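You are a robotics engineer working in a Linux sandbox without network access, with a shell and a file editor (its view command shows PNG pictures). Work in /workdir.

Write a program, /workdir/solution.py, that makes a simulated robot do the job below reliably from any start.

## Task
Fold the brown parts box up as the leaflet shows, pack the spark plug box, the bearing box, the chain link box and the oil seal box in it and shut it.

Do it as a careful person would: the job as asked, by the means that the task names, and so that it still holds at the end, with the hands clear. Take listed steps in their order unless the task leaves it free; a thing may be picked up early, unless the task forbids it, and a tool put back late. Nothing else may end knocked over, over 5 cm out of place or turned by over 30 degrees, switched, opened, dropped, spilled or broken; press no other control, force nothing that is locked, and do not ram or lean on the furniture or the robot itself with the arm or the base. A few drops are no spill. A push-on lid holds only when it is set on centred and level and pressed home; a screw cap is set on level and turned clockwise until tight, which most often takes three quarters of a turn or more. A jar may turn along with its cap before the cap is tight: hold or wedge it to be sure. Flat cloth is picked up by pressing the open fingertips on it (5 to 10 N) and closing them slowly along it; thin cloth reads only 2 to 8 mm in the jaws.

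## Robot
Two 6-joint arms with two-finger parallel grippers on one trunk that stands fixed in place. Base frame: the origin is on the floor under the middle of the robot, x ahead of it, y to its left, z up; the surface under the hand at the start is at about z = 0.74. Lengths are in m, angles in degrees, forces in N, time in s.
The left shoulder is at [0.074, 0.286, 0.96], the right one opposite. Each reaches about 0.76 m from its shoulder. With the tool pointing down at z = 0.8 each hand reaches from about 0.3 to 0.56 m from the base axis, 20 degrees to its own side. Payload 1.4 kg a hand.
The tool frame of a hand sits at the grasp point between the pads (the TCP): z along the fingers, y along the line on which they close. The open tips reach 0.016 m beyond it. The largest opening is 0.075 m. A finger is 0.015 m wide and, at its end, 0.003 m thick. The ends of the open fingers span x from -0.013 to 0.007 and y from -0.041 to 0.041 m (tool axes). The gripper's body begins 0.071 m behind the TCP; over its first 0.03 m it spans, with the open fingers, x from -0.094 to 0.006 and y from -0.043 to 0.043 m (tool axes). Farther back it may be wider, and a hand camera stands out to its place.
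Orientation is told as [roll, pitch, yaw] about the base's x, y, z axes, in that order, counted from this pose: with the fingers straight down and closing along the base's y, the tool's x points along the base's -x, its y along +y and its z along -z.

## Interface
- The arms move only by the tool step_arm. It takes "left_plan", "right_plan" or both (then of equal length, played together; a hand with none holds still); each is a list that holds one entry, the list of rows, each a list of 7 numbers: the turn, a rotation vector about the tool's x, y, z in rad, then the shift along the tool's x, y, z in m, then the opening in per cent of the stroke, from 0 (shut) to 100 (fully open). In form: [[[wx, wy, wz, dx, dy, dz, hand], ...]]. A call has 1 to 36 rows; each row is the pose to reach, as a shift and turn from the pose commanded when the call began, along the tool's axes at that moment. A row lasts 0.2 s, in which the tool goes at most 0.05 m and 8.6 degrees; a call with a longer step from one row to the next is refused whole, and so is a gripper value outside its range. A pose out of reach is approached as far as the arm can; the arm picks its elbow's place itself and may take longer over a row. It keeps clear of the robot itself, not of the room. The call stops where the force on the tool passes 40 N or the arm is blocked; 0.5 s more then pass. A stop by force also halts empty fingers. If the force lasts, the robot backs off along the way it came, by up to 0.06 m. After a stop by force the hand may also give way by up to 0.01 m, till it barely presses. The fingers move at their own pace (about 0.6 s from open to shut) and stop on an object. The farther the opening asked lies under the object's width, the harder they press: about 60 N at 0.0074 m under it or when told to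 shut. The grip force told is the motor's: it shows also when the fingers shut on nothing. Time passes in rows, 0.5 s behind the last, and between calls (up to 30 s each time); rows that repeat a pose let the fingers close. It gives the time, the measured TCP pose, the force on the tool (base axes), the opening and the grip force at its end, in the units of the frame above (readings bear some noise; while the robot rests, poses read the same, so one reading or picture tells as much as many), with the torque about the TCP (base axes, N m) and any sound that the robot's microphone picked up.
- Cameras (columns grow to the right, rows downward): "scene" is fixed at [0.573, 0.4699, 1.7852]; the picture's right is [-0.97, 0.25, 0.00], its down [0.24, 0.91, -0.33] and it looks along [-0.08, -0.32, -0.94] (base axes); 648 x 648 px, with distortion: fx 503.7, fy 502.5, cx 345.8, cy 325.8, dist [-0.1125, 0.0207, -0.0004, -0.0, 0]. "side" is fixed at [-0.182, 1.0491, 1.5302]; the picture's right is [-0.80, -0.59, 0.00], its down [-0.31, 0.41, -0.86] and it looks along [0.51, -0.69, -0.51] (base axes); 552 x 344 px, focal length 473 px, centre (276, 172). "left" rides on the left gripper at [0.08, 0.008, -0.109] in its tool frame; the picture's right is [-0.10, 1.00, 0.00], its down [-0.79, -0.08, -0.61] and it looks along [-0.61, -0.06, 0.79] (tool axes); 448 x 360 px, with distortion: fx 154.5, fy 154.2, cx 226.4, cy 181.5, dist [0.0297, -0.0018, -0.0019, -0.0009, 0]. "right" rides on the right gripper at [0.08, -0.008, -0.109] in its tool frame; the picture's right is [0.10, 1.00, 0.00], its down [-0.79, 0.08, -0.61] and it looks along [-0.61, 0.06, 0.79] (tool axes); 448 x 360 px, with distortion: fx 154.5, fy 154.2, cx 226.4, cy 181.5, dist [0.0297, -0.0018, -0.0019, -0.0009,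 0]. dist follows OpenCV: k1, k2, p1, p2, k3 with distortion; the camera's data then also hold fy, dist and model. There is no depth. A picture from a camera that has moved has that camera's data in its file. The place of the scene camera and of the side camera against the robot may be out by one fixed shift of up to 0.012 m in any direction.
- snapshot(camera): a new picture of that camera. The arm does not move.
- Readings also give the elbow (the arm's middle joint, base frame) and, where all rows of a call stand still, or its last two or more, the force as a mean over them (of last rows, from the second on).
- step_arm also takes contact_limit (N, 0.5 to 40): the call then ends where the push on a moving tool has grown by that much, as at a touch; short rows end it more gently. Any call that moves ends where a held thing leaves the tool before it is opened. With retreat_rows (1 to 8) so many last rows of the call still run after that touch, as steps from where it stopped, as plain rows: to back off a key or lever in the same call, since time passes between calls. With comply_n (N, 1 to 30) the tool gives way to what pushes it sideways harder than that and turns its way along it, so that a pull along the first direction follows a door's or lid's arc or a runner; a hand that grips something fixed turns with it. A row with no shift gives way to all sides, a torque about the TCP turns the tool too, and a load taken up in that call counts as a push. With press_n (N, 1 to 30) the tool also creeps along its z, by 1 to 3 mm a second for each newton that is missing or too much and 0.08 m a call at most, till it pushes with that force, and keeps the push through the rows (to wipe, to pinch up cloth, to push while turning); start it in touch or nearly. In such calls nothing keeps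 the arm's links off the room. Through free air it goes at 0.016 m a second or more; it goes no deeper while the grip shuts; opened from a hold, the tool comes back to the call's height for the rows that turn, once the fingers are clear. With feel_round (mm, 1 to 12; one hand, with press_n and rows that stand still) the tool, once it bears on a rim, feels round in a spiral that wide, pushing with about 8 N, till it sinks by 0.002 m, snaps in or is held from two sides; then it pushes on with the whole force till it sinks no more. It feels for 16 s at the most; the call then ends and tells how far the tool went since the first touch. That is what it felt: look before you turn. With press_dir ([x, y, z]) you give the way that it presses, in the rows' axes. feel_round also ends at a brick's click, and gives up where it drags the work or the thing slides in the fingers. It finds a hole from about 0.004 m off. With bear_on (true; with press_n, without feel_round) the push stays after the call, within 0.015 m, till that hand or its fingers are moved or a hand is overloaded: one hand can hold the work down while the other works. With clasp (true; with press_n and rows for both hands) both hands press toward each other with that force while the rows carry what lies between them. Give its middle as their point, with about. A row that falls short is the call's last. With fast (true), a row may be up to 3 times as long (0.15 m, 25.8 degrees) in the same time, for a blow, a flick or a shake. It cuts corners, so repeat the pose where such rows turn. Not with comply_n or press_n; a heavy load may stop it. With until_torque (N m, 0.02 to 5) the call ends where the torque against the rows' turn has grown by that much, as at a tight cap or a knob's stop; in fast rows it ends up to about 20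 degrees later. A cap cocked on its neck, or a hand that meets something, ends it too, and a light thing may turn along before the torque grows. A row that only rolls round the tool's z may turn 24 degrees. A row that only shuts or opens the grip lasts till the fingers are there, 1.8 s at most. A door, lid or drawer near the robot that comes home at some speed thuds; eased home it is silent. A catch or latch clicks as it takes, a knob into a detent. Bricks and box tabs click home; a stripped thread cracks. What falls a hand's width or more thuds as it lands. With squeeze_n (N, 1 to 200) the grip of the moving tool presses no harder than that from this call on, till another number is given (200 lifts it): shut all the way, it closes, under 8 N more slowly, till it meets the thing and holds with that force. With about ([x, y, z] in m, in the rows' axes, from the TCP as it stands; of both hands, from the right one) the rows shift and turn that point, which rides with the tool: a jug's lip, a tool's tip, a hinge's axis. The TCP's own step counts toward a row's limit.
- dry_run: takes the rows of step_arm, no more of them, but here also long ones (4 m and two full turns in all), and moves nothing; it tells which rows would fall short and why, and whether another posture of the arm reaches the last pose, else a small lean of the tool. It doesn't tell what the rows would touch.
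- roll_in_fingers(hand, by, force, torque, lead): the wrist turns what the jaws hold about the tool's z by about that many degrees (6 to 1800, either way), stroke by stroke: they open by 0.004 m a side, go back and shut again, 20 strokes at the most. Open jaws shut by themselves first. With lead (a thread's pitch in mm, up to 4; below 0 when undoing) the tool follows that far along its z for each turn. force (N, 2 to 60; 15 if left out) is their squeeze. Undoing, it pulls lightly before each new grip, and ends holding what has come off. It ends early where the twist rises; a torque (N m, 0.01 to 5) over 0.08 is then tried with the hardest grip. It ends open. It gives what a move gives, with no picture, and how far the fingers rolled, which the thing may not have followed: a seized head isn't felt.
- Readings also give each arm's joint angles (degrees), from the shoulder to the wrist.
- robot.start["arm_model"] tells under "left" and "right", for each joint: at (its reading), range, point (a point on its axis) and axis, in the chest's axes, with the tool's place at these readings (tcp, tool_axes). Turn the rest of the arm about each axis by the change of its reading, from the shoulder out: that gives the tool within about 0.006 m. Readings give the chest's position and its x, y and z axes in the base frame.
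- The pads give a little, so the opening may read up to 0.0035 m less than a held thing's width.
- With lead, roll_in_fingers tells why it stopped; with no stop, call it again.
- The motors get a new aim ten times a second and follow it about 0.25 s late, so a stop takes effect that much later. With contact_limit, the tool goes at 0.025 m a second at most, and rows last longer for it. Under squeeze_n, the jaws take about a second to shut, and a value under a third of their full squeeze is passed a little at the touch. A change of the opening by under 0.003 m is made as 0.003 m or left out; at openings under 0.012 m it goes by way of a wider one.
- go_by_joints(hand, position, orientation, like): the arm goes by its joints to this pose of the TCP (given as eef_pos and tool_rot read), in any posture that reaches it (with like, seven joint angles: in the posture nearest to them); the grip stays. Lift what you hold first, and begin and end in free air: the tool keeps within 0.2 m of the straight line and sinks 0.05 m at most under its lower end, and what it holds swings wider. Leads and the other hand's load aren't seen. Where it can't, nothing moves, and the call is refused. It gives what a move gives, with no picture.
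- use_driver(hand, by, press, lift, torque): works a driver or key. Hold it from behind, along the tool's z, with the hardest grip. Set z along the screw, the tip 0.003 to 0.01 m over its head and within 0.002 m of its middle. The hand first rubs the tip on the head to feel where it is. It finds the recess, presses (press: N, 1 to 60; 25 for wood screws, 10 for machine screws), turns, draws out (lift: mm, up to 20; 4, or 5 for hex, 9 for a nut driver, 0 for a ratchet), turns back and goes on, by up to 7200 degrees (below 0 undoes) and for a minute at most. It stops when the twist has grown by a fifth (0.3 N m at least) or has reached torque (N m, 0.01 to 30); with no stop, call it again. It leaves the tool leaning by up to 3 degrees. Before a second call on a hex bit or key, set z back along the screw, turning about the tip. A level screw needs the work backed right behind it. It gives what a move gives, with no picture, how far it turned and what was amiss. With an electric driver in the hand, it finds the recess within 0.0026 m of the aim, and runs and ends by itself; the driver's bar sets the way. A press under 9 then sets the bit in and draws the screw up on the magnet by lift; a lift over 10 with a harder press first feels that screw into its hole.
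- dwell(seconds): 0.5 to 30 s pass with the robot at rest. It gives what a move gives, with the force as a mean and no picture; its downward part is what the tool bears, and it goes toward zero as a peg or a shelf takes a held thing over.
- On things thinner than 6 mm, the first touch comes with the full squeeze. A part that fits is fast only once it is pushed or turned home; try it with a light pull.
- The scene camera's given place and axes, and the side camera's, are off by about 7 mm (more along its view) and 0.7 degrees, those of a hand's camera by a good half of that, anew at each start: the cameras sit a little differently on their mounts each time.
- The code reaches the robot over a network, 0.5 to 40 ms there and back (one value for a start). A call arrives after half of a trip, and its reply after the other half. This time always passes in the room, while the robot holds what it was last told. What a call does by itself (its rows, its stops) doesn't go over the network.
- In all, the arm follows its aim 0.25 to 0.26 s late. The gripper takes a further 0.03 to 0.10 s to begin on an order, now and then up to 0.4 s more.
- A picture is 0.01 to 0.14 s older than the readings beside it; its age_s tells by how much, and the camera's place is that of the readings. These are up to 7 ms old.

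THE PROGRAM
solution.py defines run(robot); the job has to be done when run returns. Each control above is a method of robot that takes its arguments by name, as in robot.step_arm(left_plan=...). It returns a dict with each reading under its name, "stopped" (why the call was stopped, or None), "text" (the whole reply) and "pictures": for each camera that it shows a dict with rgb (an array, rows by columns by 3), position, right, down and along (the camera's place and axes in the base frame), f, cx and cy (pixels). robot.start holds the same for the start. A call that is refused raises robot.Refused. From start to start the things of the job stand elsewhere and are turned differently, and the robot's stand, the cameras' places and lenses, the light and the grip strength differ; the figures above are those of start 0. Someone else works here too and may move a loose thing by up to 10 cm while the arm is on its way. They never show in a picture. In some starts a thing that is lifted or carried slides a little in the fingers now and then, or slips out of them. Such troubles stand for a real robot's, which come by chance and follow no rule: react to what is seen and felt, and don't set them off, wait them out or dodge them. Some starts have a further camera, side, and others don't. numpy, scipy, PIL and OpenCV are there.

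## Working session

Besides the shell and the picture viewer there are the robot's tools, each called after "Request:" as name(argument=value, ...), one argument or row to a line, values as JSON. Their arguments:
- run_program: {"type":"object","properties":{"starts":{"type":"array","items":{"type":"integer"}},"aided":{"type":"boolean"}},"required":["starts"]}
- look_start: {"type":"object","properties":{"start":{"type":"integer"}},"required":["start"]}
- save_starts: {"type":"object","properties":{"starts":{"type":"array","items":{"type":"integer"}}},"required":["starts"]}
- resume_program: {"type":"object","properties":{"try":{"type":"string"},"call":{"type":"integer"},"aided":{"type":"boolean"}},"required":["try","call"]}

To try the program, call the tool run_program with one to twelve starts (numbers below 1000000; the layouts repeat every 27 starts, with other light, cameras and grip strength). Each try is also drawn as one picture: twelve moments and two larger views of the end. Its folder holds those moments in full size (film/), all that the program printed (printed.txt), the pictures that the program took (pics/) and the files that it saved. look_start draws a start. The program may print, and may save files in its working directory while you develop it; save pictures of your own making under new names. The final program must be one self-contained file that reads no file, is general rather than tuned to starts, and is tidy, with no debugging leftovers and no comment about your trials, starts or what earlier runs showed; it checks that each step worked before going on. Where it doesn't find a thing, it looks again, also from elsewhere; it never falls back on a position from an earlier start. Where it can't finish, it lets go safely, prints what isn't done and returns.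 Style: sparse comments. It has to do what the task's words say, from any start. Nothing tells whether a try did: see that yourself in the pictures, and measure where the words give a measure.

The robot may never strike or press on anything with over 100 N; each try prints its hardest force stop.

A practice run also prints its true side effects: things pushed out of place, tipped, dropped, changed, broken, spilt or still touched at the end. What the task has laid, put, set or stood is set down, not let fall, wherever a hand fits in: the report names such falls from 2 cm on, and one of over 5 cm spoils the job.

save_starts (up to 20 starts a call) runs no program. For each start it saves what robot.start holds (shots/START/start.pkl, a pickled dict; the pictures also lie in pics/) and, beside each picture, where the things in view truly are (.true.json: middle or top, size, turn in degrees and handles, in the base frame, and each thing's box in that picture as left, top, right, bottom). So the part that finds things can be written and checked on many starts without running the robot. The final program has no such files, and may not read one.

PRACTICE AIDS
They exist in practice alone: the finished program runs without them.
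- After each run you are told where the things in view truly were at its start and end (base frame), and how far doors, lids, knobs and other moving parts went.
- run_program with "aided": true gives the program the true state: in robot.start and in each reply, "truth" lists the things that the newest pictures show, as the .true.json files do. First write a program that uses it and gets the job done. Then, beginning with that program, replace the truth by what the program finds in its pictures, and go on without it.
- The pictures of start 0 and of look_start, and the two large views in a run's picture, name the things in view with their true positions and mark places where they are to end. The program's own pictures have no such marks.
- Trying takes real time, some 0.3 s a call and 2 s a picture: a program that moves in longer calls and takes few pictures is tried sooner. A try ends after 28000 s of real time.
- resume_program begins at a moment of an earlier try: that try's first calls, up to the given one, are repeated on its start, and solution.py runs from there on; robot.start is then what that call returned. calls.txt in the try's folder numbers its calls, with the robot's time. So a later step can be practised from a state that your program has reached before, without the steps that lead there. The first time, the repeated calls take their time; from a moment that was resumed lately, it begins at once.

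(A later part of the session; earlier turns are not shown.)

```bash
cd /workdir && cat src/d_eye.py src/e_table.py
```

```text
from c_arm import *  # build: drop

WARMTH, SHADE = 0, 1
CONTRAST = vec(0.03, 0.12)


def finger_points(opening, sides=(-1, 1)):
    z = np.arange(16, -72, -2.0)
    thick, rear = np.interp(-z, [-16, 0, 20, 38, 55, 71], [1.4, 3.9, 8.7, 16, 26, 26]), np.maximum(z - 19, -70)
    return np.vstack([np.c_[x + 0 * z, s * (opening / 2 + y) + 0 * z, z]
                      for s in sides for x in (8, rear, (8 + rear) / 2) for y in (0, thick)])


def corners(low, high):
    return np.array(list(itertools.product(*zip(low, high))), float)


def along_outline(outline, step):
    """Points along an anticlockwise outline, and the outward direction at each."""
    points, outward = [], []
    for a, b in zip(np.array(outline, float), np.roll(outline, -1, 0)):
        n, (dx, dy) = int(norm(b - a) / step), unit(b - a)
        points += [(*(a + (k + 0.5) / n * (b - a)), 0) for k in range(n)]
        outward += [(dy, -dx, 0)] * n
    return np.array(points), np.array(outward)


class Picture:
    """A picture with the believed pose of its camera, which may be out by slack (degrees, mm) about pivot."""

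    def __init__(self, data, T, slack, pivot=None):
        self.data, self.slack, self.pivot = data, slack, T[:3, 3] if pivot is None else pivot
        self.T, self.believed, self.change = T, T, np.zeros(6)
        self.focal, self.centre = vec(data["f"], data.get("fy", data["f"])), vec(data["cx"], data["cy"])
        self.dist = data.get("dist", np.zeros(5))
        self.rgb = cv2.GaussianBlur(data["rgb"].astype("f4"), (0, 0), 0.7)
        total = self.rgb.sum(-1) + 30
        self.tones = np.dstack([(self.rgb[..., 0] - self.rgb[..., 2]) / total, total / cv2.GaussianBlur(total, (0, 0), 6)])
        self.robot = np.full(total.shape, 1e6, "f4")
        self.robot[:3] = self.robot[-3:] = self.robot[:, :3] = self.robot[:, -3:] = 0

    def project(self, points, T=None):
        c = apply(inv(self.T if T is None else T), points)
        x, y = np.moveaxis(c[..., :2] / np.maximum(c[..., 2:], 1), -1, 0)
        k1, k2, p1, p2, k3 = self.dist
        r = np.minimum(x * x + y * y, 4)
        s = 1 + r * (k1 + r * (k2 + r * k3))
        return self.centre + self.focal * np.stack([x * s + 2 * p1 * x * y + p2 * (r + 2 * x * x),
                                                    y * s + p1 * (r + 2 * y * y) + 2 * p2 * x * y], -1)

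    def rays(self, pixels):
        lens = np.array([[self.focal[0], 0, self.centre[0]], [0, self.focal[1], self.centre[1]], [0, 0, 1]])
        flat = cv2.undistortPoints(np.asarray(pixels, float).reshape(-1, 1, 2), lens, vec(*self.dist))[:, 0]
        return unit(np.c_[flat, np.ones(len(flat))]) @ self.T[:3, :3].T

    def on_plane(self, pixels, z):
        rays = self.rays(pixels)
        return self.T[:3, 3] + rays * (z - self.T[2, 3]) / np.minimum(rays[:, 2:], -1e-3)

    def correct(self, change):
        self.change = change
        self.T = pose(None, self.pivot) @ nudge(change) @ pose(None, -self.pivot) @ self.believed

    def shift_by(self, D):
        D = D @ self.T @ inv(self.believed)
        self.correct(np.r_[rotvec(D[:3, :3]), apply(D, self.pivot) - self.pivot])

    def at(self, image, pixels):
        u, v = np.moveaxis(np.clip(pixels + 0.5, 0, np.array(image.shape[1::-1]) - 1).astype(int), -1, 0)
        return image[v, u]

    def hide_spheres(self, spheres):
        height, width = self.robot.shape
        grid = np.dstack(np.meshgrid(np.arange(1.5, width, 4), np.arange(1.5, height, 4)))
        centres, radii = spheres[:, :3] - self.T[:3, 3], spheres[:, 3] + 8
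        far = self.rays(grid) @ centres.T
        far = np.where((far > 0) & (norm(centres) ** 2 - far ** 2 < radii ** 2), far - radii - 20, 1e6).min(1)
        self.robot = np.minimum(self.robot, cv2.resize(far.astype("f4").reshape(grid.shape[:2]), (width, height), interpolation=cv2.INTER_NEAREST))

    def hide_hull(self, points):
        hull = cv2.convexHull(self.project(points).clip(-2000, 2000).astype("i4"))
        cv2.fillConvexPoly(self.robot, hull, 0)
        cv2.polylines(self.robot, [hull], True, 0, 7)

    def normals(self, points, outward, along):
        pixels = self.project(points)
        normal = unit(self.project(points + along) - pixels)[:, ::-1] * (1, -1)
        return pixels, normal * np.sign(((self.project(points + outward) - pixels) * normal).sum(1))[:, None]

    def steps(self, pixels, normal, reach):
        """How each tone falls across an edge, for every half pixel that the edge may lie off its place."""
        offsets = np.arange(-reach - 1, reach + 1.1, 0.5)
        grid = (pixels[:, None] + offsets[:, None] * normal[:, None]).astype("f4")
        side = 1.5 * (normal[:, None, ::-1] * (1, -1)).astype("f4")
        tones = sum(cv2.remap(self.tones, grid + k * side, None, cv2.INTER_LINEAR, borderMode=cv2.BORDER_REPLICATE)
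                    for k in (-1, 0, 1)) / 3
        return offsets[2:-2], (tones[:, :-4] - tones[:, 4:]) / CONTRAST * (self.at(self.robot, grid[:, 2:-2]) > 0)[..., None]

    def search(self, points, outward, along, tone, middle, span, turn):
        """Where on the table an outline with a higher tone inside fits best, and how well, from 0 to 1."""
        x, y, yaw = middle
        for step, twist in ((12, 6), (4, 2), (1.5, 0.7)):
            blur = max(1, 0.55 * step * self.focal[0] / norm(self.T[:3, 3] - (x, y, TABLE)))
            fall = -2 * np.dstack(np.gradient(cv2.GaussianBlur(self.tones[..., tone], (0, 0), 1))[::-1])
            fall *= ((self.robot > 1e5) / (norm(fall) + CONTRAST[tone]))[..., None]
            fall = cv2.GaussianBlur(fall, (0, 0), blur)
            ticks = [np.arange(-(s // step), s // step + 1) * step for s in np.broadcast_to(span, 2)]
            grid = np.array([(x + dx, y + dy, TABLE) for dx in ticks[0] for dy in ticks[1]])
            found = []
            for a in yaw + np.arange(-(turn // twist), turn // twist + 1) * twist:
                p, *directions = np.array([points, outward, along]) @ rot(Z, a).T
                normal = self.normals(p + (x, y, TABLE), *directions)[1]
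                score = (self.at(fall, self.project(grid[:, None] + p)) * normal).sum(-1).mean(-1)
                found.append((score.max(), *grid[score.argmax(), :2], a))
            (fit, x, y, yaw), span, turn = max(found), 1.2 * step, 1.2 * twist
        return flat_pose(x, y, yaw), fit


RIMS = [along_outline(PANELS[name][3], 7) for name in PANELS]
RIM_PANEL = np.concatenate([[i] * len(points) for i, (points, _) in enumerate(RIMS)])
RIM, RIM_OUT = np.vstack([points for points, _ in RIMS]) + MID * Z, np.vstack([out for _, out in RIMS])
BORDERS = np.array([np.resize(np.c_[out[:, :2], -(points * out).sum(1)][np.unique(out, True, axis=0)[1]], (6, 3))
                    for points, out in (along_outline(PANELS[name][3], 3) for name in PANELS)])


def frames_of(B, angles):
    return B @ np.array(list(fold(angles).values()))


def carry(frames, panel, points):
    return np.einsum("nij,nj->ni", frames[panel, :3, :3], points) + frames[panel, :3, 3]


def first_hit(frames, eye, targets):
    """The panel that each ray from the eye meets first, and how far off."""
    origin = np.einsum("kj,kji->ki", eye - frames[:, :3, 3], frames[:, :3, :3])
    rays = unit(targets - eye) @ frames[:, :3, :3]
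    far = (MID - origin[:, 2:]) / (rays[..., 2] + 1e-9)
    hits = origin[:, None, :2] + far[..., None] * rays[..., :2]
    inside = (hits @ BORDERS[..., :2].transpose(0, 2, 1) + BORDERS[:, None, :, 2] < 0).all(-1)
    far = np.where(inside & (far > 0), far, np.inf)
    return far.argmin(0), far.min(0)


def best_peak(offsets, steps):
    """For each row of steps, where its best peak lies and how clear it is, from 0 to 1."""
    steps = steps.clip(0)
    peak = np.pad((steps[:, 1:-1] >= steps[:, :-2]) & (steps[:, 1:-1] > steps[:, 2:]), ((0, 0), (1, 1)))
    clear = peak * steps / (1 + steps) * np.exp(-0.3 * (offsets / offsets[-1]) ** 2)
    i, k = np.arange(len(steps)), clear.argmax(1).clip(1, len(offsets) - 2)
    bend = np.maximum(2 * steps[i, k] - steps[i, k - 1] - steps[i, k + 1], 1e-6)
    return offsets[k] + (0.25 * (steps[i, k + 1] - steps[i, k - 1]) / bend).clip(-0.5, 0.5), clear[i, k]


class Edges:
    """The edges of the card that a picture should show, each with the step in tone expected across it."""

    def __init__(self, picture, frames, masked=True):
        self.picture, eye = picture, picture.T[:3, 3]
        points = carry(frames, RIM_PANEL, RIM)
        keep = picture.at(picture.robot, picture.project(points)) > (norm(points - eye) if masked else -1e3)
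        panel, points = RIM_PANEL[keep], points[keep]
        R, view, depth = frames[panel, :3, :3], unit(points - eye), norm(points - eye)
        out = np.einsum("nij,nj->ni", R, RIM_OUT[keep])
        along = cross(out, R[..., 2])
        aside = cross(along, view)
        slant = norm(aside)
        aside = unit(aside) * np.sign((aside * out).sum(1))[:, None]
        behind, far = first_hit(frames, eye, points + 5 * aside)
        faces = frames[:, :3, 2] * np.sign(((eye - frames[:, :3, 3]) * frames[:, :3, 2]).sum(1))[:, None]
        own, other, self.free = faces[panel], faces[behind], np.isinf(far)
        crease = ~self.free & (np.abs(far - depth) < 9)
        beside = eye + unit(points + 5 * aside - eye) * far.clip(0, 1e4)[:, None]
        level = ((own * other).sum(1) > 0.93) & (np.abs(((beside - points) * own).sum(1)) < 5)
        points += MID * (self.free[:, None] * own * np.sign((own * aside).sum(1))[:, None] + crease[:, None] * (own + other))
        keep = (first_hit(frames, eye, points)[1] > depth - 5) & (far > depth - 9) & ~level & (slant > 0.3)
        brighter = own[:, 2] - other[:, 2]
        self.sign = (np.sign(brighter) * (np.abs(brighter) > 0.4))[keep]
        self.panel, self.free, self.out, self.along = panel[keep], self.free[keep], aside[keep], along[keep]
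        self.points = points[keep]
        self.local = np.einsum("nj,nji->ni", self.points - frames[self.panel, :3, 3], R[keep])

    def find(self, reach):
        """Looks for each edge across its place; gives how clearly it shows, from 0 to 1."""
        if not len(self.points):
            self.target = self.normal = np.zeros((0, 2))
            self.clear = np.zeros(0)
            return self.clear
        pixels, self.normal = self.picture.normals(self.points, self.out, self.along)
        offsets, steps = self.picture.steps(pixels, self.normal, reach)
        sign = self.sign[:, None]
        shade = np.where(sign, sign * steps[..., SHADE], 0.7 * np.abs(steps[..., SHADE]))
        off, self.clear = best_peak(offsets, np.where(self.free[:, None], steps[..., WARMTH], shade))
        self.target = pixels + off[:, None] * self.normal
        return self.clear

    def misses(self, frames):
        pixels = self.picture.project(carry(frames, self.panel, self.local))
        return ((pixels - self.target) * self.normal).sum(1)


def agreement(pictures, B, angles, reach=2):
    frames = frames_of(B, angles)
    return np.concatenate([Edges(picture, frames).find(reach) for picture in pictures])


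def align(pictures, B, angles, slack=(0.001, 0.001), loose=None, reaches=(6, 3, 2)):
    """Fits the box's place, the loose hinges and the cameras' poses to the edges in the pictures."""
    loose = loose or {}
    scales = np.r_[slack[1], slack[1], slack[0], list(loose.values()), np.repeat([p.slack for p in pictures], 3)]

    def state(u):
        x = u * scales
        for picture, change in zip(pictures, x[3 + len(loose):].reshape(-1, 6)):
            picture.correct(change)
        return (flat_pose(B[0, 3] + x[0], B[1, 3] + x[1], yaw_of(B) + x[2]),
                {**angles, **{name: angles[name] + d for name, d in zip(loose, x[3:])}})

    def misses(u):
        frames = frames_of(*state(u))
        return np.concatenate([e.misses(frames) for e in edges])

    u = np.concatenate([np.zeros(3 + len(loose)), *[picture.change for picture in pictures]]) / scales
    for reach in reaches:
        frames = frames_of(*state(u))
        edges = [Edges(picture, frames) for picture in pictures]
        trust = (np.concatenate([e.find(reach) for e in edges]) - 0.25).clip(0)
        miss = misses(u)
        J = np.array([misses(u + 0.01 * d) - miss for d in np.eye(len(u))]).T / 0.01
        step = np.zeros(len(u))
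        for width in np.geomspace(reach, max(0.7, reach / 4), 6):
            weight = 0.5 * trust / (1 + ((miss + J @ step) / width) ** 2) ** 2
            step = -np.linalg.solve(J.T * weight @ J + np.eye(len(u)), J.T * weight @ miss + u)
        u += step
    return state(u)


def finger_edges(opening):
    """Points on the fingers' outline as the hand's camera sees it, with the outward and the running direction."""
    outer = [(8.4, 1.35, 14), (8.5, 2.65, 8), (8.6, 3.9, 0), (8.7, 4.95, -6), (8.8, 5.85, -12), (8.9, 8.65, -20),
             (9, 12.35, -29), (9.1, 15.95, -38)]
    inner = [(-6.1, 0, 13), (-11.4, 0, 7), (-16.6, 0, 1), (-20.6, 0, -5), (-24.4, 0, -11), (-28.3, 0, -17), (-32.2, 0, -23)]
    rows = [((6, y, 17), Z, Y) for y in (0.9, 1.3)]
    for line, outward in ((outer, Y), (inner * int(opening > 40), -Y)):
        for a, b in zip(np.array(line), line[1:]):
            rows += [(a + t * (b - a), outward, unit(b - a)) for t in (0, 0.33, 0.66)]
    rows = np.array(rows) + [Y * opening / 2, 0 * Y, 0 * Y]
    return np.vstack([rows, rows * (1, -1, 1)]).transpose(1, 0, 2)


def fit_mount(told, shots):
    """The camera's pose in the tool frame, from the fingers in its pictures; shots holds (data, opening)."""
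    pictures = [(Picture(data, told, None), *finger_edges(opening)) for data, opening in shots]
    x = np.zeros(6)
    for reach in (10, 6, 3, 2):
        found = []
        for picture, points, outward, along in pictures:
            picture.T = told @ nudge(x)
            pixels, normal = picture.normals(points, outward, along)
            offsets, steps = picture.steps(pixels, normal, reach)
            off, clear = best_peak(offsets, -steps[..., SHADE])
            found.append((picture, points, pixels + off[:, None] * normal, normal * (clear > 0.55)[:, None]))

        def misses(x):
            return np.concatenate([((picture.project(points, told @ nudge(x)) - target) * normal).sum(1)
                                   for picture, points, target, normal in found] + [x * (3, 3, 3, 0.08, 0.08, 0.08)])

        x = least_squares(misses, x, loss="soft_l1", f_scale=0.4).x
    return told @ nudge(x)
from d_eye import *  # build: drop

BOARD, BOARD_THICK = (180, 240), 9
LEAFLET, LEAFLET_LEAN = (297, 420), 30
ITEMS = {"bearing box": (46, 46, 18), "spark plug box": (23, 88, 22),
         "chain link box": (36, 60, 18), "oil seal box": (50, 54, 17)}
COLOURS = {"bearing box": (-0.36, 0.44), "spark plug box": (0.16, -0.9), "chain link box": (0.88, -0.08),
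           "oil seal box": (-0.44, -0.34), "rag": (0.72, -0.42), "card": (0.17, -0.32), "dim card": (0.33, -0.52),
           "dark card": (0.48, -0.8), "grey": (0, -0.03)}
PALEST = {"bearing box": 0.5, "oil seal box": 0.6, "chain link box": 0.7}


def rectangle(a, b):
    return [(-a / 2, -b / 2), (a / 2, -b / 2), (a / 2, b / 2), (-a / 2, b / 2)]


def find_card(picture, B, angles, span, turn):
    """Searches round B for the card's outline against the table."""
    edges = Edges(picture, frames_of(B, angles), masked=False)
    pick = np.flatnonzero(edges.free)
    pick = pick[::max(1, len(pick) // 70)]
    local = apply(inv(B), edges.points[pick]), edges.out[pick] @ B[:3, :3], edges.along[pick] @ B[:3, :3]
    return picture.search(*local, WARMTH, (B[0, 3], B[1, 3], yaw_of(B)), span, turn)


def find_board(picture):
    points, outward = along_outline(rectangle(*BOARD), 15)
    return picture.search(points + 7 * Z, outward, cross(outward, Z), WARMTH, (450, -230, 0), (200, 240), 90)


def find_leaflet(picture):
    points, outward = along_outline(rectangle(*LEAFLET), 20)
    low, R = points[:, 0] < 40, rot(Y, LEAFLET_LEAN - 90)
    points, outward = points[low], outward[low]
    return picture.search((points + (LEAFLET[0] / 2, 0, 0)) @ R.T, outward @ R.T, cross(outward, Z) @ R.T,
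                          SHADE, (650, 560, 0), (190, 230), 42)


def find_table_edge(picture):
    """The farthest line across the whole view at which the table may end toward the robot."""
    xs = np.arange(160, 350, 3.0)
    grid = np.dstack([*np.meshgrid(xs, np.arange(-350, 650, 10.0)), np.full((100, len(xs)), TABLE)])
    pixels = picture.project(grid)
    tones = picture.at(picture.tones, pixels) / CONTRAST
    steps = cv2.dilate(norm(tones[:, 3:] - tones[:, :-3]), np.ones((1, 3)))
    strength = np.ma.median(np.ma.masked_where(picture.at(picture.robot, pixels)[:, 3:] < 1e5, steps), 0).filled(0)
    return xs[3:][strength >= min(1.2, 0.7 * strength.max())].max() - 8


def likeness(picture, name):
    """For each pixel, from -1 to 1, how much more it has a thing's colour than any other."""
    logs = np.log(picture.rgb + 10)
    hue = logs[..., [0, 2]] - logs[..., 1:2]
    colours = {key: vec(*colour).astype("f4") for key, colour in COLOURS.items()}
    own = colours.pop(name)
    nearest = own * (hue @ own / (own @ own)).clip(PALEST.get(name, 1), 1.5)[..., None]
    other = np.min([norm(hue - colour) for colour in colours.values()], 0)
    return ((other - norm(hue - nearest)) / 0.12).clip(-1, 1) * (picture.robot > 1e5)


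def patches(like):
    """The outlines of the patches of a colour, the largest first."""
    mask = cv2.morphologyEx((cv2.GaussianBlur(like, (0, 0), 1.2) > 0.25).astype("u1"), cv2.MORPH_CLOSE, np.ones((3, 3)))
    contours = cv2.findContours(mask, cv2.RETR_EXTERNAL, cv2.CHAIN_APPROX_NONE)[0]
    return [c[:, 0] for c in sorted(contours, key=cv2.contourArea, reverse=True)[:8]]


def find_rag(picture):
    """A sphere round the rag, if there is one."""
    for patch in patches(likeness(picture, "rag"))[:1]:
        (x, y), radius = cv2.minEnclosingCircle(picture.on_plane(patch, TABLE + 20)[:, :2].astype("f4"))
        if 60 < radius < 220:
            return vec(x, y, TABLE, 0.9 * radius)
    return vec(0, 0, 0, 0)


def find_item(picture, name, floor, near=None):
    """The pose and the extents (short, long, high) of a small box that lies on whatever has the height floor(x, y)."""
    like, (a, b, c), found = likeness(picture, name), ITEMS[name], []
    for patch in patches(like):
        middle = (patch.min(0) + patch.max(0)) // 2
        x, y, z = picture.on_plane(middle, TABLE + 20)[0]
        scale = picture.focal[0] / norm(picture.T[:3, 3] - (x, y, z))
        area = cv2.contourArea(cv2.convexHull(patch)) / scale ** 2
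        if not (0.25 * a * c < area < 8 * a * b and 150 < x < 850 and abs(y) < 650) or (near is not None and norm(near[:2] - (x, y)) > 130):
            continue
        low = (middle - 1.3 * b * scale).astype(int).clip(0)
        window = like[low[1]:middle[1] + int(1.3 * b * scale), low[0]:middle[0] + int(1.3 * b * scale)]
        for size, likely in (((a, b, c), 1), ((c, b, a), 0.85), ((c, a, b), 0.75)):
            shape = corners((-size[0] / 2, -size[1] / 2, 0), (size[0] / 2, size[1] / 2, size[2]))

            def cover(u):
                hull = cv2.convexHull((16 * (picture.project(apply(flat_pose(*u, floor(x, y)), shape)) - low)).astype("i4"))
                return cv2.fillConvexPoly(np.zeros(window.shape, "u1"), hull, 255, cv2.LINE_AA, 4)

            def misfit(u):
                return -(cover(u) * window).sum() / 255

            start = min((vec(x, y, yaw) for yaw in range(0, 180, 15)), key=misfit)
            for step in (8, 3):
                simplex = start + np.vstack([np.zeros(3), np.diag([step, step, 2 * step])])
                start = minimize(misfit, start, method="Nelder-Mead", options={"initial_simplex": simplex, "xatol": 0.4, "fatol": 9}).x
            inside = cover(start)
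            ring = cv2.dilate(inside, np.ones((3, 3)), iterations=max(2, int(8 * scale))) - inside
            contrast = (inside * window).sum() / inside.sum() - (ring * window.clip(0)).sum() / ring.sum()
            found.append((-likely * misfit(start) / scale ** 2 * (contrast > 0.3), flat_pose(*start, floor(x, y)), vec(*size), contrast))
    fit, *item = max(found, key=lambda f: f[0], default=[0])
    return item if fit > 0.25 * a * b else None
```

```bash
cd /workdir && cat src/f_bench.py src/g_place.py
```

```text
from e_table import *  # build: drop

BOTH = (LEFT, RIGHT)
AHEAD = rot(Z, -90)
SWING = {"side": (0, 120), "front ear": (-50, 130), "back ear": (-50, 130), "front": (0, 96),
         "inner": (-4, 95), "back": (0, 96), "lid": (-10, 96), "wing": (-6, 130), "flap": (-6, 110)}
VIEWS = [(30, 20, 120, 10, 10, 0), (0, 20, 110, 30, 10, 80), (20, 40, 100, 40, 25, 0), (40, 70, 80, 5, 30, 0),
         (10, 110, 80, 25, 20, 30), (0, -10, 80, 8, 0, 70), (30, 0, 80, 30, 10, -25)]


def hand(side, out=0, back=0, turn=0):
    """Fingers down, the hand leaning out to its own side and back toward the robot, its camera turned outward."""
    return facing((-side * np.tan(np.radians(out)), np.tan(np.radians(back)), -1), rot(Z, side * turn) @ -Y)


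def outside(*distances):
    d = np.stack(np.broadcast_arrays(*distances), -1)
    return norm(d.clip(0)) + d.max(-1).clip(None, 0)


def block_gap(T, size, points):
    x, y, z = np.moveaxis(apply(inv(T), points), -1, 0)
    return outside(np.abs(x) - size[0] / 2, np.abs(y) - size[1] / 2, np.where(z > size[2], z - size[2], -99))


def apart(A, B):
    """How far the box's walls lie apart in two of its poses."""
    return norm(A[:2, 3] - B[:2, 3]) + 2 * abs(wrap(yaw_of(A) - yaw_of(B)))


def merits(pictures, B, angles):
    return vec(*[(agreement([picture], B, angles) - 0.35).sum() for picture in pictures])


def scan(pictures, B, angles, name):
    """The angle of a hinge that the pictures bear out best."""
    def best(trials):
        return max(trials, key=lambda a: merits(pictures, B, {**angles, name: a}).sum() - min(1.5, abs(a - angles[name]) / 12))

    coarse = best([angles[name], *range(*SWING[name if name in SWING else name[0]], 5)])
    return best(coarse + np.arange(-3, 4, 1.5))


def fit_box(pictures, B, angles, unsure, loose):
    """The box's pose and angles from a rough pose; the unsure hinges are searched all through their swing."""
    for picture in pictures:
        picture.correct(np.zeros(6))
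    B, _ = align(pictures[:1], B, angles, (2, 5), reaches=(5, 3, 2))
    for picture in pictures[1:]:
        align([picture], B, angles, reaches=(6, 3))
        near, change = merits([picture], B, angles), picture.change
        picture.correct(np.zeros(6))
        align([picture], B, angles, reaches=(20, 12, 6, 3))
        if merits([picture], B, angles) < near:
            picture.correct(change)
    B, angles = align(pictures, B, angles, (1, 2), dict.fromkeys(loose, 2), (4, 2))
    for name in unsure * min(2, len(unsure)):
        angles[name] = scan(pictures, B, angles, name)
    B, angles = align(pictures, B, angles, (1, 2), dict.fromkeys(unsure, 1.5), (3, 2))
    return merits(pictures, B, angles).clip(0).sum(), B, angles


class Bench(Rig):
    """What is known of the table: the box's pose B and its hinges' angles, and the things round it."""

    def __init__(self, robot):
        super().__init__(robot)
        self.angles, self.fixed, self.packed = {name: 0.0 for name in HINGES if name != "top"}, set(), set()
        data = robot.start["pictures"]["scene"]
        self.scene = camera_pose(data)
        picture = self.picture(data=data)
        self.B, _ = find_card(picture, flat_pose(450, 150, 0), self.angles, (170, 250), 180)
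        self.survey(picture)

    def way(self, point, R, tip=TIP, opening=None, push=(0, 0, 0), speed=150):
        """A way given in the box frame."""
        turn = self.B[:3, :3]
        return Way(apply(self.B, point), turn @ R, tip, opening, turn @ vec(*push), speed)

    def go(self, side, *ways, **options):
        self.move({side: ways}, **options)

    def here(self, side, tip=TIP):
        return apply(inv(self.B), self.arms[side].tip(tip))

    def park(self, *sides, farther=0):
        for s in sides:
            way = Way((240 - farther / 3, -s * (350 + farther), 950), AHEAD @ hand(s, 0, 0, 20))
            if norm(self.arms[s].tip() - way.point) > 25:
                self.travel(s, way)

    def picture(self, side=None, data=None):
        """A picture from one hand's camera or else the scene camera, with the robot masked."""
        own = self.arms.get(side)
        camera = own.name if own else "scene"
        data = data or self.call("snapshot", camera=camera)["pictures"][camera]
        picture = Picture(data, own.now @ own.mount, (1.5, 3), own.tip()) if own else Picture(data, self.scene, (0.02, 0.5))
        for arm in self.arms.values():
            if arm is not own:
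                picture.hide_spheres(arm.bulk(arm.q, arm.width))
        if own:
            for part in (finger_points(own.width, (-1,)), finger_points(own.width, (1,)), corners((-94, -60, -105), (6, 60, -68))):
                picture.hide_hull(apply(own.now, part))
        return picture

    def look(self, *sides, expect=None):
        return self.locate([self.picture(side) for side in (None, *sides)], expect)

    def locate(self, pictures, expect=None, span=(120, 40)):
        """Finds the box anew; expect holds the likely angles of the hinges that have moved."""
        angles, unsure = {**self.angles, **(expect or {})}, list(expect or ())
        loose = [name for name, angle in angles.items() if angle and name not in self.fixed]
        fits = [fit_box(pictures, self.B, angles, unsure, loose)]
        found, _ = find_card(pictures[0], self.B, fits[0][2], *span)
        if apart(found, fits[0][1]) > 7:
            fits.append(fit_box(pictures, found, angles, unsure, loose))
        merit, B, angles = max(fits, key=lambda fit: fit[0])
        if merit < 15:
            raise Failed("the box isn't seen")
        self.B, self.angles = B, angles
        return pictures

    def survey(self, picture):
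        """Finds the things round the box in a scene picture."""
        self.edge, self.rag = find_table_edge(picture), find_rag(picture)
        self.leaflet, _ = find_leaflet(picture)
        seen = picture.robot.copy()
        for name, T in fold(self.angles).items():
            picture.hide_hull(apply(self.B @ T, [(x, y, 0) for x, y in PANELS[name][3]]))
        self.board, _ = find_board(picture)
        picture.robot = seen
        found = {name: find_item(picture, name, self.floor) for name in ITEMS if name not in self.packed}
        self.items = {name: item for name, item in found.items() if item}

    def floor(self, x, y):
        point = vec(x, y, TABLE)
        if block_gap(self.board, (*BOARD, BOARD_THICK), point) < 0:
            return TABLE + BOARD_THICK
        return TABLE + THICK * (beyond(PANELS["bottom"][3], apply(inv(self.B), point)) < 0)

    def clearance(self, points):
        x, y, z = np.moveaxis(apply(inv(self.leaflet), points), -1, 0)
        gaps = [outside(z * sin(LEAFLET_LEAN) - x * cos(LEAFLET_LEAN), np.abs(y) - LEAFLET[1] / 2, z - LEAFLET[0]),
                norm(points - self.rag[:3]) - self.rag[3], block_gap(self.board, (*BOARD, BOARD_THICK), points)]
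        return np.min(gaps + [block_gap(T, size, points) for T, size in self.items.values()], 0)

    def room(self, spheres):
        card = [slab_gap(spheres, self.B @ T, PANELS[name][3], 0, THICK) for name, T in fold(self.angles).items()]
        return min(super().room(spheres), (self.clearance(spheres[:, :3]) - spheres[:, 3]).min(), *card)

    def sight(self, side):
        """The hand camera's picture of the blank with its true pose fitted, if the blank shows well in it."""
        picture = self.picture(side)
        picture.shift_by(self.B @ inv(find_card(picture, self.B, self.angles, 60, 12)[0]))
        picture.slack = (8, 40)
        align([picture], self.B, self.angles, reaches=(14, 9, 5, 3, 2))
        clear = agreement([picture], self.B, self.angles)
        return picture if len(clear) > 80 and clear.mean() > 0.42 else None

    def fit_arms(self, sights, seen):
        """Fits the joints' offsets and the blank's place to sights (side, joint angles, camera pose in the box frame)."""
        def misses(u):
            self.B, rows = flat_pose(*u[:3]), [(u[:3] - (*seen[:2, 3], yaw_of(seen))) / (20, 20, 2)]
            for s, own in zip(BOTH, u[3:].reshape(2, 9)):
                self.arms[s].offset, self.arms[s].shift = own[:6], own[6:]
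                rows.append(own / np.repeat((3, 12), (6, 3)))
            for s, q, camera in sights:
                arm = self.arms[s]
                E = inv(pose(None, arm.shift) @ arm.fk(q + arm.offset) @ arm.mount) @ self.B @ camera
                E = arm.mount @ E @ inv(arm.mount)
                rows += [1.2 * rotvec(E[:3, :3]), 0.7 * (apply(E, TIP) - TIP)]
            return np.concatenate(rows)

        u = np.r_[self.B[:2, 3], yaw_of(seen) + wrap(yaw_of(self.B) - yaw_of(seen)),
                  *[np.r_[self.arms[s].offset, self.arms[s].shift] for s in BOTH]]
        misses(least_squares(misses, u, loss="soft_l1", f_scale=1.5, max_nfev=12).x)

    def calibrate(self, views):
        """Measures how the hands and the scene camera truly lie, by looking at the flat blank."""
        self.park(*BOTH)
        self.look()
        seen, sights = self.B, []
        before = [(arm, arm.offset, arm.shift) for arm in self.arms.values()]
        for s in BOTH:
            arm, shots = self.arms[s], []
            for x, y, z, *posture in views:
                middle = np.minimum(self.B[:3, 3], (470, 170 - s * 60, TABLE))
                way = Way(middle + AHEAD @ (s * x, y, z), AHEAD @ hand(s, *posture), opening=STROKE)
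                q, miss, _ = arm.solve(way.point, way.R)
                if miss > 3 or self.room(arm.bulk(q, STROKE)) < 20:
                    continue
                self.travel(s, way)
                picture = self.sight(s)
                if picture:
                    shots.append((picture.data, arm.width))
                    sights.append((s, arm.q, inv(self.B) @ picture.T))
                    if len(shots) in (1, 3, 6):
                        arm.mount = fit_mount(arm.told_mount, shots)
                    self.fit_arms(sights, seen)
            self.park(s)
        fitted, self.B = self.B, seen
        picture, = self.look()
        if apart(self.B, seen) > 4 or min(sum(sight[0] == s for sight in sights) for s in BOTH) < len(views) / 2:
            for arm, offset, shift in before:
                arm.offset, arm.shift = offset, shift
            raise Failed("the blank wasn't seen well, or has moved")
        picture.believed, picture.slack = camera_pose(picture.data), (0.7, 12)
        picture.shift_by(fitted @ inv(self.B))
        align([picture], fitted, self.angles, reaches=(5, 3, 2, 2))
        self.scene, self.B = picture.T, fitted
        self.survey(picture)
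from f_bench import *  # build: drop

TCP = vec(0, 0, 0)
TOOL = np.vstack([FINGER, HAND, (-43, 0, -205, 50)])


class Mover(Bench):
    """Finds a place where the hands can do a piece of work on the box, and slides the box there."""

    def card_spheres(self, margin):
        points = carry(frames_of(np.eye(4), self.angles), RIM_PANEL, RIM)[::4]
        return np.c_[points, np.full(len(points), margin)]

    def crowding(self, places, spheres, hands=False):
        """For each place (x, y, yaw), how badly these spheres of the box frame would lack room."""
        x, y, yaw = np.array(places, float).T[..., None]
        a, b, z, r = spheres.T
        points = np.dstack(np.broadcast_arrays(x + a * cos(yaw) - b * sin(yaw), y + a * sin(yaw) + b * cos(yaw), z + TABLE))
        body = np.maximum(points[..., 0] - 175, points[..., 2] - 890) if hands else np.inf
        return (r - np.minimum(self.clearance(points), body)).max(1).clip(0)

    def strain(self, place, probes, starts):
        """How far the hands would have to lean off their postures with the box at this place."""
        B, total = flat_pose(*place), 0
        for i, (side, point, R, weight) in enumerate(probes):
            starts[i], miss, lean = self.arms[side].solve(apply(B, point), B[:3, :3] @ R, TIP, starts.get(i))
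            total += miss ** 2 + weight * (lean / 3) ** 2
        return total

    def better_place(self, probes, slack):
        """The place where the hands take these postures best, unless the present one is nearly as good."""
        tools = np.vstack([np.c_[(TOOL[:, :3] - TIP) @ R.T + point, TOOL[:, 3] + 6] for _, point, R, _ in probes])
        card, starts = self.card_spheres(14), {}

        def costs(places, allowed=0):
            x, y, yaw = places.T
            lack = (self.crowding(places, card) - allowed, self.crowding(places, tools, True) - allowed, self.edge + 62 - allowed - x)
            return (np.clip(lack, 0, None) ** 2).sum(0) / 4 + (wrap(yaw + 90) / 10) ** 2 + (y / 100) ** 2 + ((x - 390) / 80) ** 2

        here = np.array([[*self.B[:2, 3], yaw_of(self.B)]])
        least, best = costs(here, 7)[0] + self.strain(here[0], probes, starts) - slack, None
        for x in range(280, 520, 15):
            for yaw in (-90, -80, -100, -70, -110, -60, -120):
                places = np.array([(x, y, yaw) for y in range(-20, 300, 8)], float)
                cheap = costs(places) if least > ((yaw + 90) / 10) ** 2 else vec(least)
                if cheap.min() < least:
                    total = cheap.min() + self.strain(places[cheap.argmin()], probes, starts)
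                    if total < least:
                        least, best = total, places[cheap.argmin()]
        return best

    def track_to(self, place):
        """Places through which the box slides to the given one, clear of what lies round it."""
        start = vec(*self.B[:2, 3], place[2] - wrap(place[2] - yaw_of(self.B)))
        line = np.linspace(start, place, int(max(norm((place - start) * (1, 1, 3.5)) / 25, 1)) + 1)
        grid = np.array(list(itertools.product(np.arange(-120, 121, 10.0), repeat=2)))
        card, hops = self.card_spheres(45), norm(grid[:, None] - grid) ** 2
        cost, came = np.where(norm(grid) == 0, 0, np.inf), []
        for x, y, yaw in line[1:]:
            places = np.c_[grid + (x, y), np.full(len(grid), yaw)]
            came.append((cost + hops).argmin(1))
            lack = self.crowding(places, card)
            cost = (cost + hops).min(1) + lack ** 2 + 30 * (lack - 31).clip(0) ** 2 + 5 * (self.edge + 50 - places[:, 0]).clip(0) ** 2
        k = norm(grid).argmin()
        for point, source in zip(line[:0:-1], came[::-1]):
            point[:2] += grid[k]
            k = source[k]
        return line

    def drag(self, track):
        """Slides the flat blank along the first part of a track, under a fingertip of each hand."""
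        track = track[np.abs(track[:, 2] - track[0, 2]) <= 50]
        across = rot(Z, -track[:, 2].mean()) @ Y
        R, spots = {s: AHEAD @ hand(s, 15, 10) for s in BOTH}, {}
        for s in BOTH:
            spots[s] = THICK * Z + min((-s * r * across for r in (120, 110, 85)),
                                       key=lambda p: max(-8, min(beyond(panel[3], p) for panel in PANELS.values())))

        def at(s, place, up=0, **options):
            return Way(apply(flat_pose(*place), spots[s]) + up * Z, R[s], **options)

        for s in BOTH:
            self.travel(s, at(s, track[0], 60, opening=0))
        self.stay(*BOTH)
        self.move({s: [at(s, track[0], 10), at(s, track[0], speed=40), at(s, track[0], push=-10 * Z)] for s in BOTH})
        pull = dict.fromkeys(BOTH, 8)
        for s in BOTH:
            spots[s][2] = self.here(s)[2]
        for a, b in zip(track, track[1:]):
            ahead = {s: unit(at(s, b).point - at(s, a).point) for s in BOTH}
            self.move({s: [at(s, b, push=pull[s] * ahead[s] - 8 * Z, speed=100)] for s in BOTH})
            pull = {s: np.clip(pull[s] + 0.7 * self.arms[s].lacking(at(s, b), ahead[s]), 2, 16) for s in BOTH}
        self.move({s: [at(s, b, push=pull[s] * ahead[s] - 8 * Z), at(s, b, push=-8 * Z), at(s, b), at(s, b, 70)] for s in BOTH})
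        self.B = flat_pose(*track[-1])
        self.look(*BOTH)

    def stay(self, *sides):
        """Looks once more before the hands come down."""
        before = self.B
        self.look(*sides)
        if apart(before, self.B) > 20:
            raise Failed("the box has moved")

    def take_wall(self, R):
        """Grips the right side wall from above, and gives the point that is held."""
        grip = vec(96.5, 0, 39 if self.packed else 31.5)
        self.travel(RIGHT, self.way(grip + 65 * Z, R, TCP, 32))
        self.stay(RIGHT)
        wall = turn_about(*hinge(("side", RIGHT)), self.angles["side", RIGHT] - 90)
        self.go(RIGHT, *[self.way(apply(wall, grip + up * Z), wall[:3, :3] @ R, TCP, speed=100) for up in (40, 0)])
        self.go(RIGHT, *[self.way(grip, R, TCP, 0)] * 5, squeeze_n=30)
        if not 0.8 < self.arms[RIGHT].width < 7:
            raise Failed("the side wall isn't in the fingers")
        return grip

    def leave_wall(self, grip, R):
        self.go(RIGHT, *[self.way(grip + up * Z, R, TCP, 30) for up in (0, 0, 70)], squeeze_n=200)

    def shift(self, track):
        R, ways = hand(RIGHT, 0, 8), []
        grip = self.take_wall(R)
        for place in track[1:]:
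            self.B = flat_pose(*place)
            ways.append(self.way(grip, R, TCP, speed=100))
        self.go(RIGHT, *ways)
        self.leave_wall(grip, R)
        self.look(RIGHT)

    def place(self, probes, slack=8):
        """Brings the box to where the hands can take these postures; tells whether it had to be moved."""
        for strokes in range(9):
            goal = self.better_place(probes, slack + 2 * strokes)
            if goal is None:
                return strokes > 0
            if self.angles["side", RIGHT] > 60:
                self.park(LEFT)
                self.shift(self.track_to(goal))
            else:
                self.drag(self.track_to(goal))
        raise Failed("the box won't go to its place")
```

```bash
cd /workdir && cat src/h_fold.py
```

```text
from g_place import *  # build: drop

between = np.interp
FRONT_WORK = [probe for s in BOTH for probe in (
    (s, (s * 160, 0, 3), hand(s, 8), 3), (s, (s * 158, 0, 10), hand(s, 28, 6), 1),
    (s, (s * 10, 0, 3), hand(s, 22, 10), 0.3), (s, (s * 110, -120, 20), hand(s, 32, 15, -10), 0.5))] + [
    (RIGHT, (55, -195, 20), hand(RIGHT, 16, 16, 90), 1), (RIGHT, (55, -40, 20), hand(RIGHT, 16, 3, 90), 3),
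    (RIGHT, (96, 0, 15), hand(RIGHT, 0, -3), 1)]
BACK_WORK = [probe for s in BOTH for probe in (
    (s, (s * 110, 125, 20), hand(s, 32), 0.5), (s, (s * 55, 80, 33), hand(s, 8), 0.5),
    (s, (s * 35, -30, 3), hand(s, 18, 10), 0.3))] + [
    (RIGHT, (96, 0, 15), hand(RIGHT, 0, 40), 1), (RIGHT, (96, 35, 65), hand(RIGHT, 0, -10), 1),
    (RIGHT, (-55, 22, 10), hand(RIGHT, 20, 0, 90), 3), (RIGHT, (-35, -32, 10), hand(RIGHT, 20, 0, 90), 3),
    (RIGHT, (150, 205, 20), hand(RIGHT, 48, 12), 0.3)]


def touch(angles, name, x, y, R, tip=TIP, opening=0):
    """Where the tip is when the fingers touch a panel's outer face at (x, y), and the way they push."""
    T = fold(angles)[name]
    point = apply(T, (x, y, 0))
    fingers = apply(inv(T), (finger_points(opening) - tip) @ R.T + point)
    return point - T[:3, 2] * fingers[beyond(PANELS[name][3], fingers) < 0.5, 2].max(initial=0), T[:3, 2]


class Folder(Mover):
    """Puts the walls up. Each crease is bent well past its angle, because the card springs back."""

    def pushing(self, angles, name, x, y, R, force, gap=0, speed=70):
        point, normal = touch({**self.angles, **angles}, name, x, y, R)
        point -= gap * normal
        return self.way((*point[:2], max(point[2], 3)), R, opening=0, push=force * normal, speed=speed)

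    def hold(self, side, point, R, push):
        """One hand holds the box down while the other, already near its work, looks at it."""
        point = vec(*point)
        self.travel(side, self.way(point - 70 * R[:, 2], R, opening=0))
        self.stay(-side)
        self.go(side, self.way(point - 8 * R[:, 2], R), self.way(point, R, speed=40),
                self.way(point, R, push=push[2] * Z), self.way(point, R, push=push))

    def back_off(self, side, by=85):
        T = self.arms[side].jacobian(self.arms[side].goal)[0]
        self.go(side, *[Way(apply(T, TIP) - d * T[:3, 2], T[:3, :3]) for d in (0, by)])

    def start_side(self, s):
        """Pries a flat side up by pushing hard on its edge, so that friction lifts it."""
        R, u, root = hand(s, 8), s * X, vec(s * 96.5, 0, 0)
        tip = TIP + (0, 15 * np.sign(R[:, 1] @ u), 0)

        def at(reach, up, push=(0, 0, 0), speed=150):
            return self.way(root + reach * u + up * Z, R, tip, 30, push, speed)

        self.go(s, at(61, 20), at(60, 6, speed=50), at(60, 0, -7 * Z, 25), at(51.5, 0, -7 * u - 4 * Z, 20), at(51.5, 0, -3 * u - 12 * Z))
        z = self.here(s, tip)[2]
        ways = [at(51.5, z, -26 * u - 14 * Z)]
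        for a in range(0, 41, 5):
            push = -26 * min(1, 1.3 - a / 70) * (u * cos(a / 2) + Z * sin(a / 2)) + min(2.5, a / 5) * (Z * cos(a) - u * sin(a))
            ways.append(at(51.5 * cos(a), z + 51.5 * sin(a), push, 20))
        self.go(s, *ways)
        x, _, z = self.here(s, tip) - root
        self.go(s, at(s * x, z), at(s * x + 4, z + 2), at(62, 0.7 * z))

    def fold_side(self, name):
        s, R = name[1], hand(name[1], 28, 6)
        self.place(FRONT_WORK)
        self.travel(s, self.way((s * 170, 0, 70), hand(s, 8), opening=30))
        self.hold(-s, (-s * 10, 0, 3), hand(-s, 22, 10), (s * 8, 0, -33))
        for _ in range(3):
            if self.angles[name] < 9:
                self.start_side(s)
                self.look(s, expect={name: 15})
        if self.angles[name] < 9:
            raise Failed("the side won't come off the table")
        first = max(20, int(self.angles[name]))
        self.go(s, self.way((s * 160, 0, 22), R, opening=0), self.way((s * 156, 0, 8), R),
                *[self.pushing({name: a}, name, s * 138, 0, R, 4, speed=50) for a in (*range(first, 178, 10), 178)])
        self.wait(1.5)
        self.go(s, *[self.pushing({name: a}, name, s * 140, 0, R, 0) for a in (120, 100, 80, 65)], self.way((s * 140, 0, 80), R))
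        self.back_off(-s)
        self.look(s, expect={name: 86, ("front ear", s): -35, ("back ear", s): -35})

    def fold_ear(self, name):
        s, front = name[1], name[0] == "front ear"

        def at(a, force=1.2, speed=70):
            marks = (0, 45, 90, 150)
            R = hand(s, between(a, marks, (32, 20, 8, 3)))
            if front:
                R = hand(s, between(a, marks, (32, 25, 12, 5)), between(a, (0, 45, 110, 150), (15, 28, 28, 15)),
                         between(a, (0, 60, 120), (-10, -30, 0)))
            y = between(a, (30, 90), (120, 113))
            return self.pushing({name: a}, name, s * between(a, (30, 90), (113, 128)), -y if front else y, R, force, speed=speed)

        self.place(*((FRONT_WORK, 40) if front else (BACK_WORK,)))
        first = min(self.angles[name], 75) - 15
        self.travel(s, at(first, 0).backed(70))
        self.hold(-s, (-s * 35, 45 if front else -30, 3), hand(-s, 18, 10), (0, 0, -15))
        self.go(s, at(first, 0, 120), *[at(a) for a in (*np.arange(first + 15, 155, 15), 160)])
        self.wait(3)
        ways = [at(a, 0, 100) for a in range(145, 60, -15)]
        self.go(s, *ways, ways[-1].moved(60 * Z))
        self.back_off(-s)
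        self.look(s, expect={name: 88})

    def tip_over(self, name):
        """Tips the box on the hinge of a flat wall, so that the table gives the crease its first bend."""
        sense, angle, R = (-1, 60, hand(RIGHT, 0, -3)) if name == "front" else (1, 50, hand(RIGHT, 0, 40))
        self.park(LEFT)
        grip = self.take_wall(R)

        def at(a, down):
            T = turn_about(-sense * X, sense * 71.6 * Y, a)
            return self.way(apply(T, grip), T[:3, :3] @ R, TCP, push=-down * Z)

        self.go(RIGHT, *[at(a, 3) for a in np.linspace(0, angle, 8)[1:]])
        self.wait(2)
        self.go(RIGHT, *[at(a, 1) for a in np.linspace(angle, 0, 8)[1:]])
        self.leave_wall(grip, R)
        self.look(RIGHT, expect={name: 16})
        if self.angles[name] < 8:
            raise Failed(f"the {name} wall stays flat")

    def roll_front(self):
        """Stands the front wall up, rolls it over the ears and pinches its tabs home."""
        s, x, R = RIGHT, 55, hand(RIGHT, 16, 3, 90)
        self.place(FRONT_WORK, 40)
        if self.angles["front"] < 8:
            self.tip_over("front")

        def edge(a, force=3, off=0, up=0):
            R, down = hand(s, 16, between(a, (40, 90), (16, 3)), 90), between(a, (15, 90), (12, 18))
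            point = on_card({**self.angles, "front": a}, "inner", x, -184) + down * R[:, 2] + (0, -off - 1.5 - 0.12 * down, up)
            return self.way(point, R, opening=0, push=force * vec(0, 1, cos(a)), speed=70)

        def inner_tip(opening):
            return TIP + (0, np.sign(R[1, 1]) * (opening / 2 + 0.7), 0)

        def over(a, force):
            top, opening = between(a, (0, 40, 90), (0, 26, 72)), min(60, 10 + a)
            point, normal = touch({"front": 88, "top": top, "inner": a - top}, "inner", x, -167.4, R, inner_tip(opening), opening)
            return self.way(point, R, inner_tip(opening), opening, force * normal, 60)

        def down(a):
            along, normal = vec(0, sin(a), cos(a)), vec(0, cos(a), -sin(a))
            point = (x, -65, 53) + 44 * along - 1.5 * normal
            opening = np.clip(point[1] + 79, 12, 60)
            return self.way(point, R, inner_tip(opening), opening, 4 * normal + 3 * along, 50)

        self.travel(s, edge(self.angles["front"], 0, 12, 55))
        self.hold(LEFT, (-39, 22, 3), hand(LEFT, 23, 3, 30), (0, 0, -30))
        first = self.angles["front"]
        self.go(s, edge(first, 0, 12, 30), edge(first, 0, 12), *map(edge, np.linspace(first, 90, 9)))
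        self.go(s, *[over(a, 3) for a in (30, 45, 60, 60)])
        self.go(s, *[over(a, 4) for a in (75, 88, 88)])
        for leg in ((90, 105), (120, 135), (150, 160), (170, 180)):
            self.go(s, *map(down, leg))
        for rock in (0, -8, -13, -17, 0, 8, -8, -15, -20):
            self.go(s, *[self.way((x, -68.5, 10), rot(X, rock) @ R, opening=0)] * 4)
            if self.clicks > 1:
                break
        self.go(s, *[self.way((x, -68.5, 10), R, opening=opening) for opening in (0, 0, 0, 30, 30)], self.way((x, -68, 95), R))
        self.back_off(LEFT)
        if self.clicks < 2:
            raise Failed("the front wall's tabs haven't clicked home")

    def seat_front(self):
        s, R, top = RIGHT, hand(RIGHT, 8, -6), vec(20, -66.5, 55)
        self.fixed = {"front", "inner", *itertools.product(("side", "front ear"), BOTH)}
        self.angles.update(dict.fromkeys(self.fixed, 90.0))
        self.park(LEFT)
        self.travel(s, self.way(top + 45 * Z, R, opening=0))
        self.stay(s)
        self.go(s, self.way(top + 6 * Z, R), self.way(top, R, speed=40), *[self.way(top, R, push=-24 * Z)] * 2)
        self.back_off(s, 50)
        self.note("seated", ("right",))  # build: drop
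        self.seated = True

    def raise_back(self):
        s, R = RIGHT, hand(RIGHT, 48, 12)

        def at(a, force, lid=0, gap=0):
            return self.pushing({"back": a, "lid": lid}, ("wing", s), 116, 212, R, force, gap, 100)

        self.place(BACK_WORK, 30)
        if self.angles["back"] < 8:
            self.tip_over("back")
        outward = self.B[:3, 0]
        self.travel(s, at(self.angles["back"], 0, gap=6).moved(40 * outward + 50 * Z))
        self.hold(LEFT, (-35, -35, 3), hand(LEFT, 22, 15, 45), (0, 0, -18))
        first = self.angles["back"]
        under = at(first, 0, gap=6)
        self.go(s, under.moved(32 * outward), under, *[at(a, 2.5) for a in np.linspace(first, 90, 9)], at(90, 2.5, 8))
        self.look(s, expect={"back": 88, "lid": 6})
        raised = self.angles["back"] > 70
        ways = [at(a, 0) for a in (80, 65, 50, 35)]
        self.go(s, *ways, ways[-1].moved(45 * outward))
        self.back_off(LEFT)
        self.look(s, expect={"back": 35, "lid": 0})
        self.raised = raised
```

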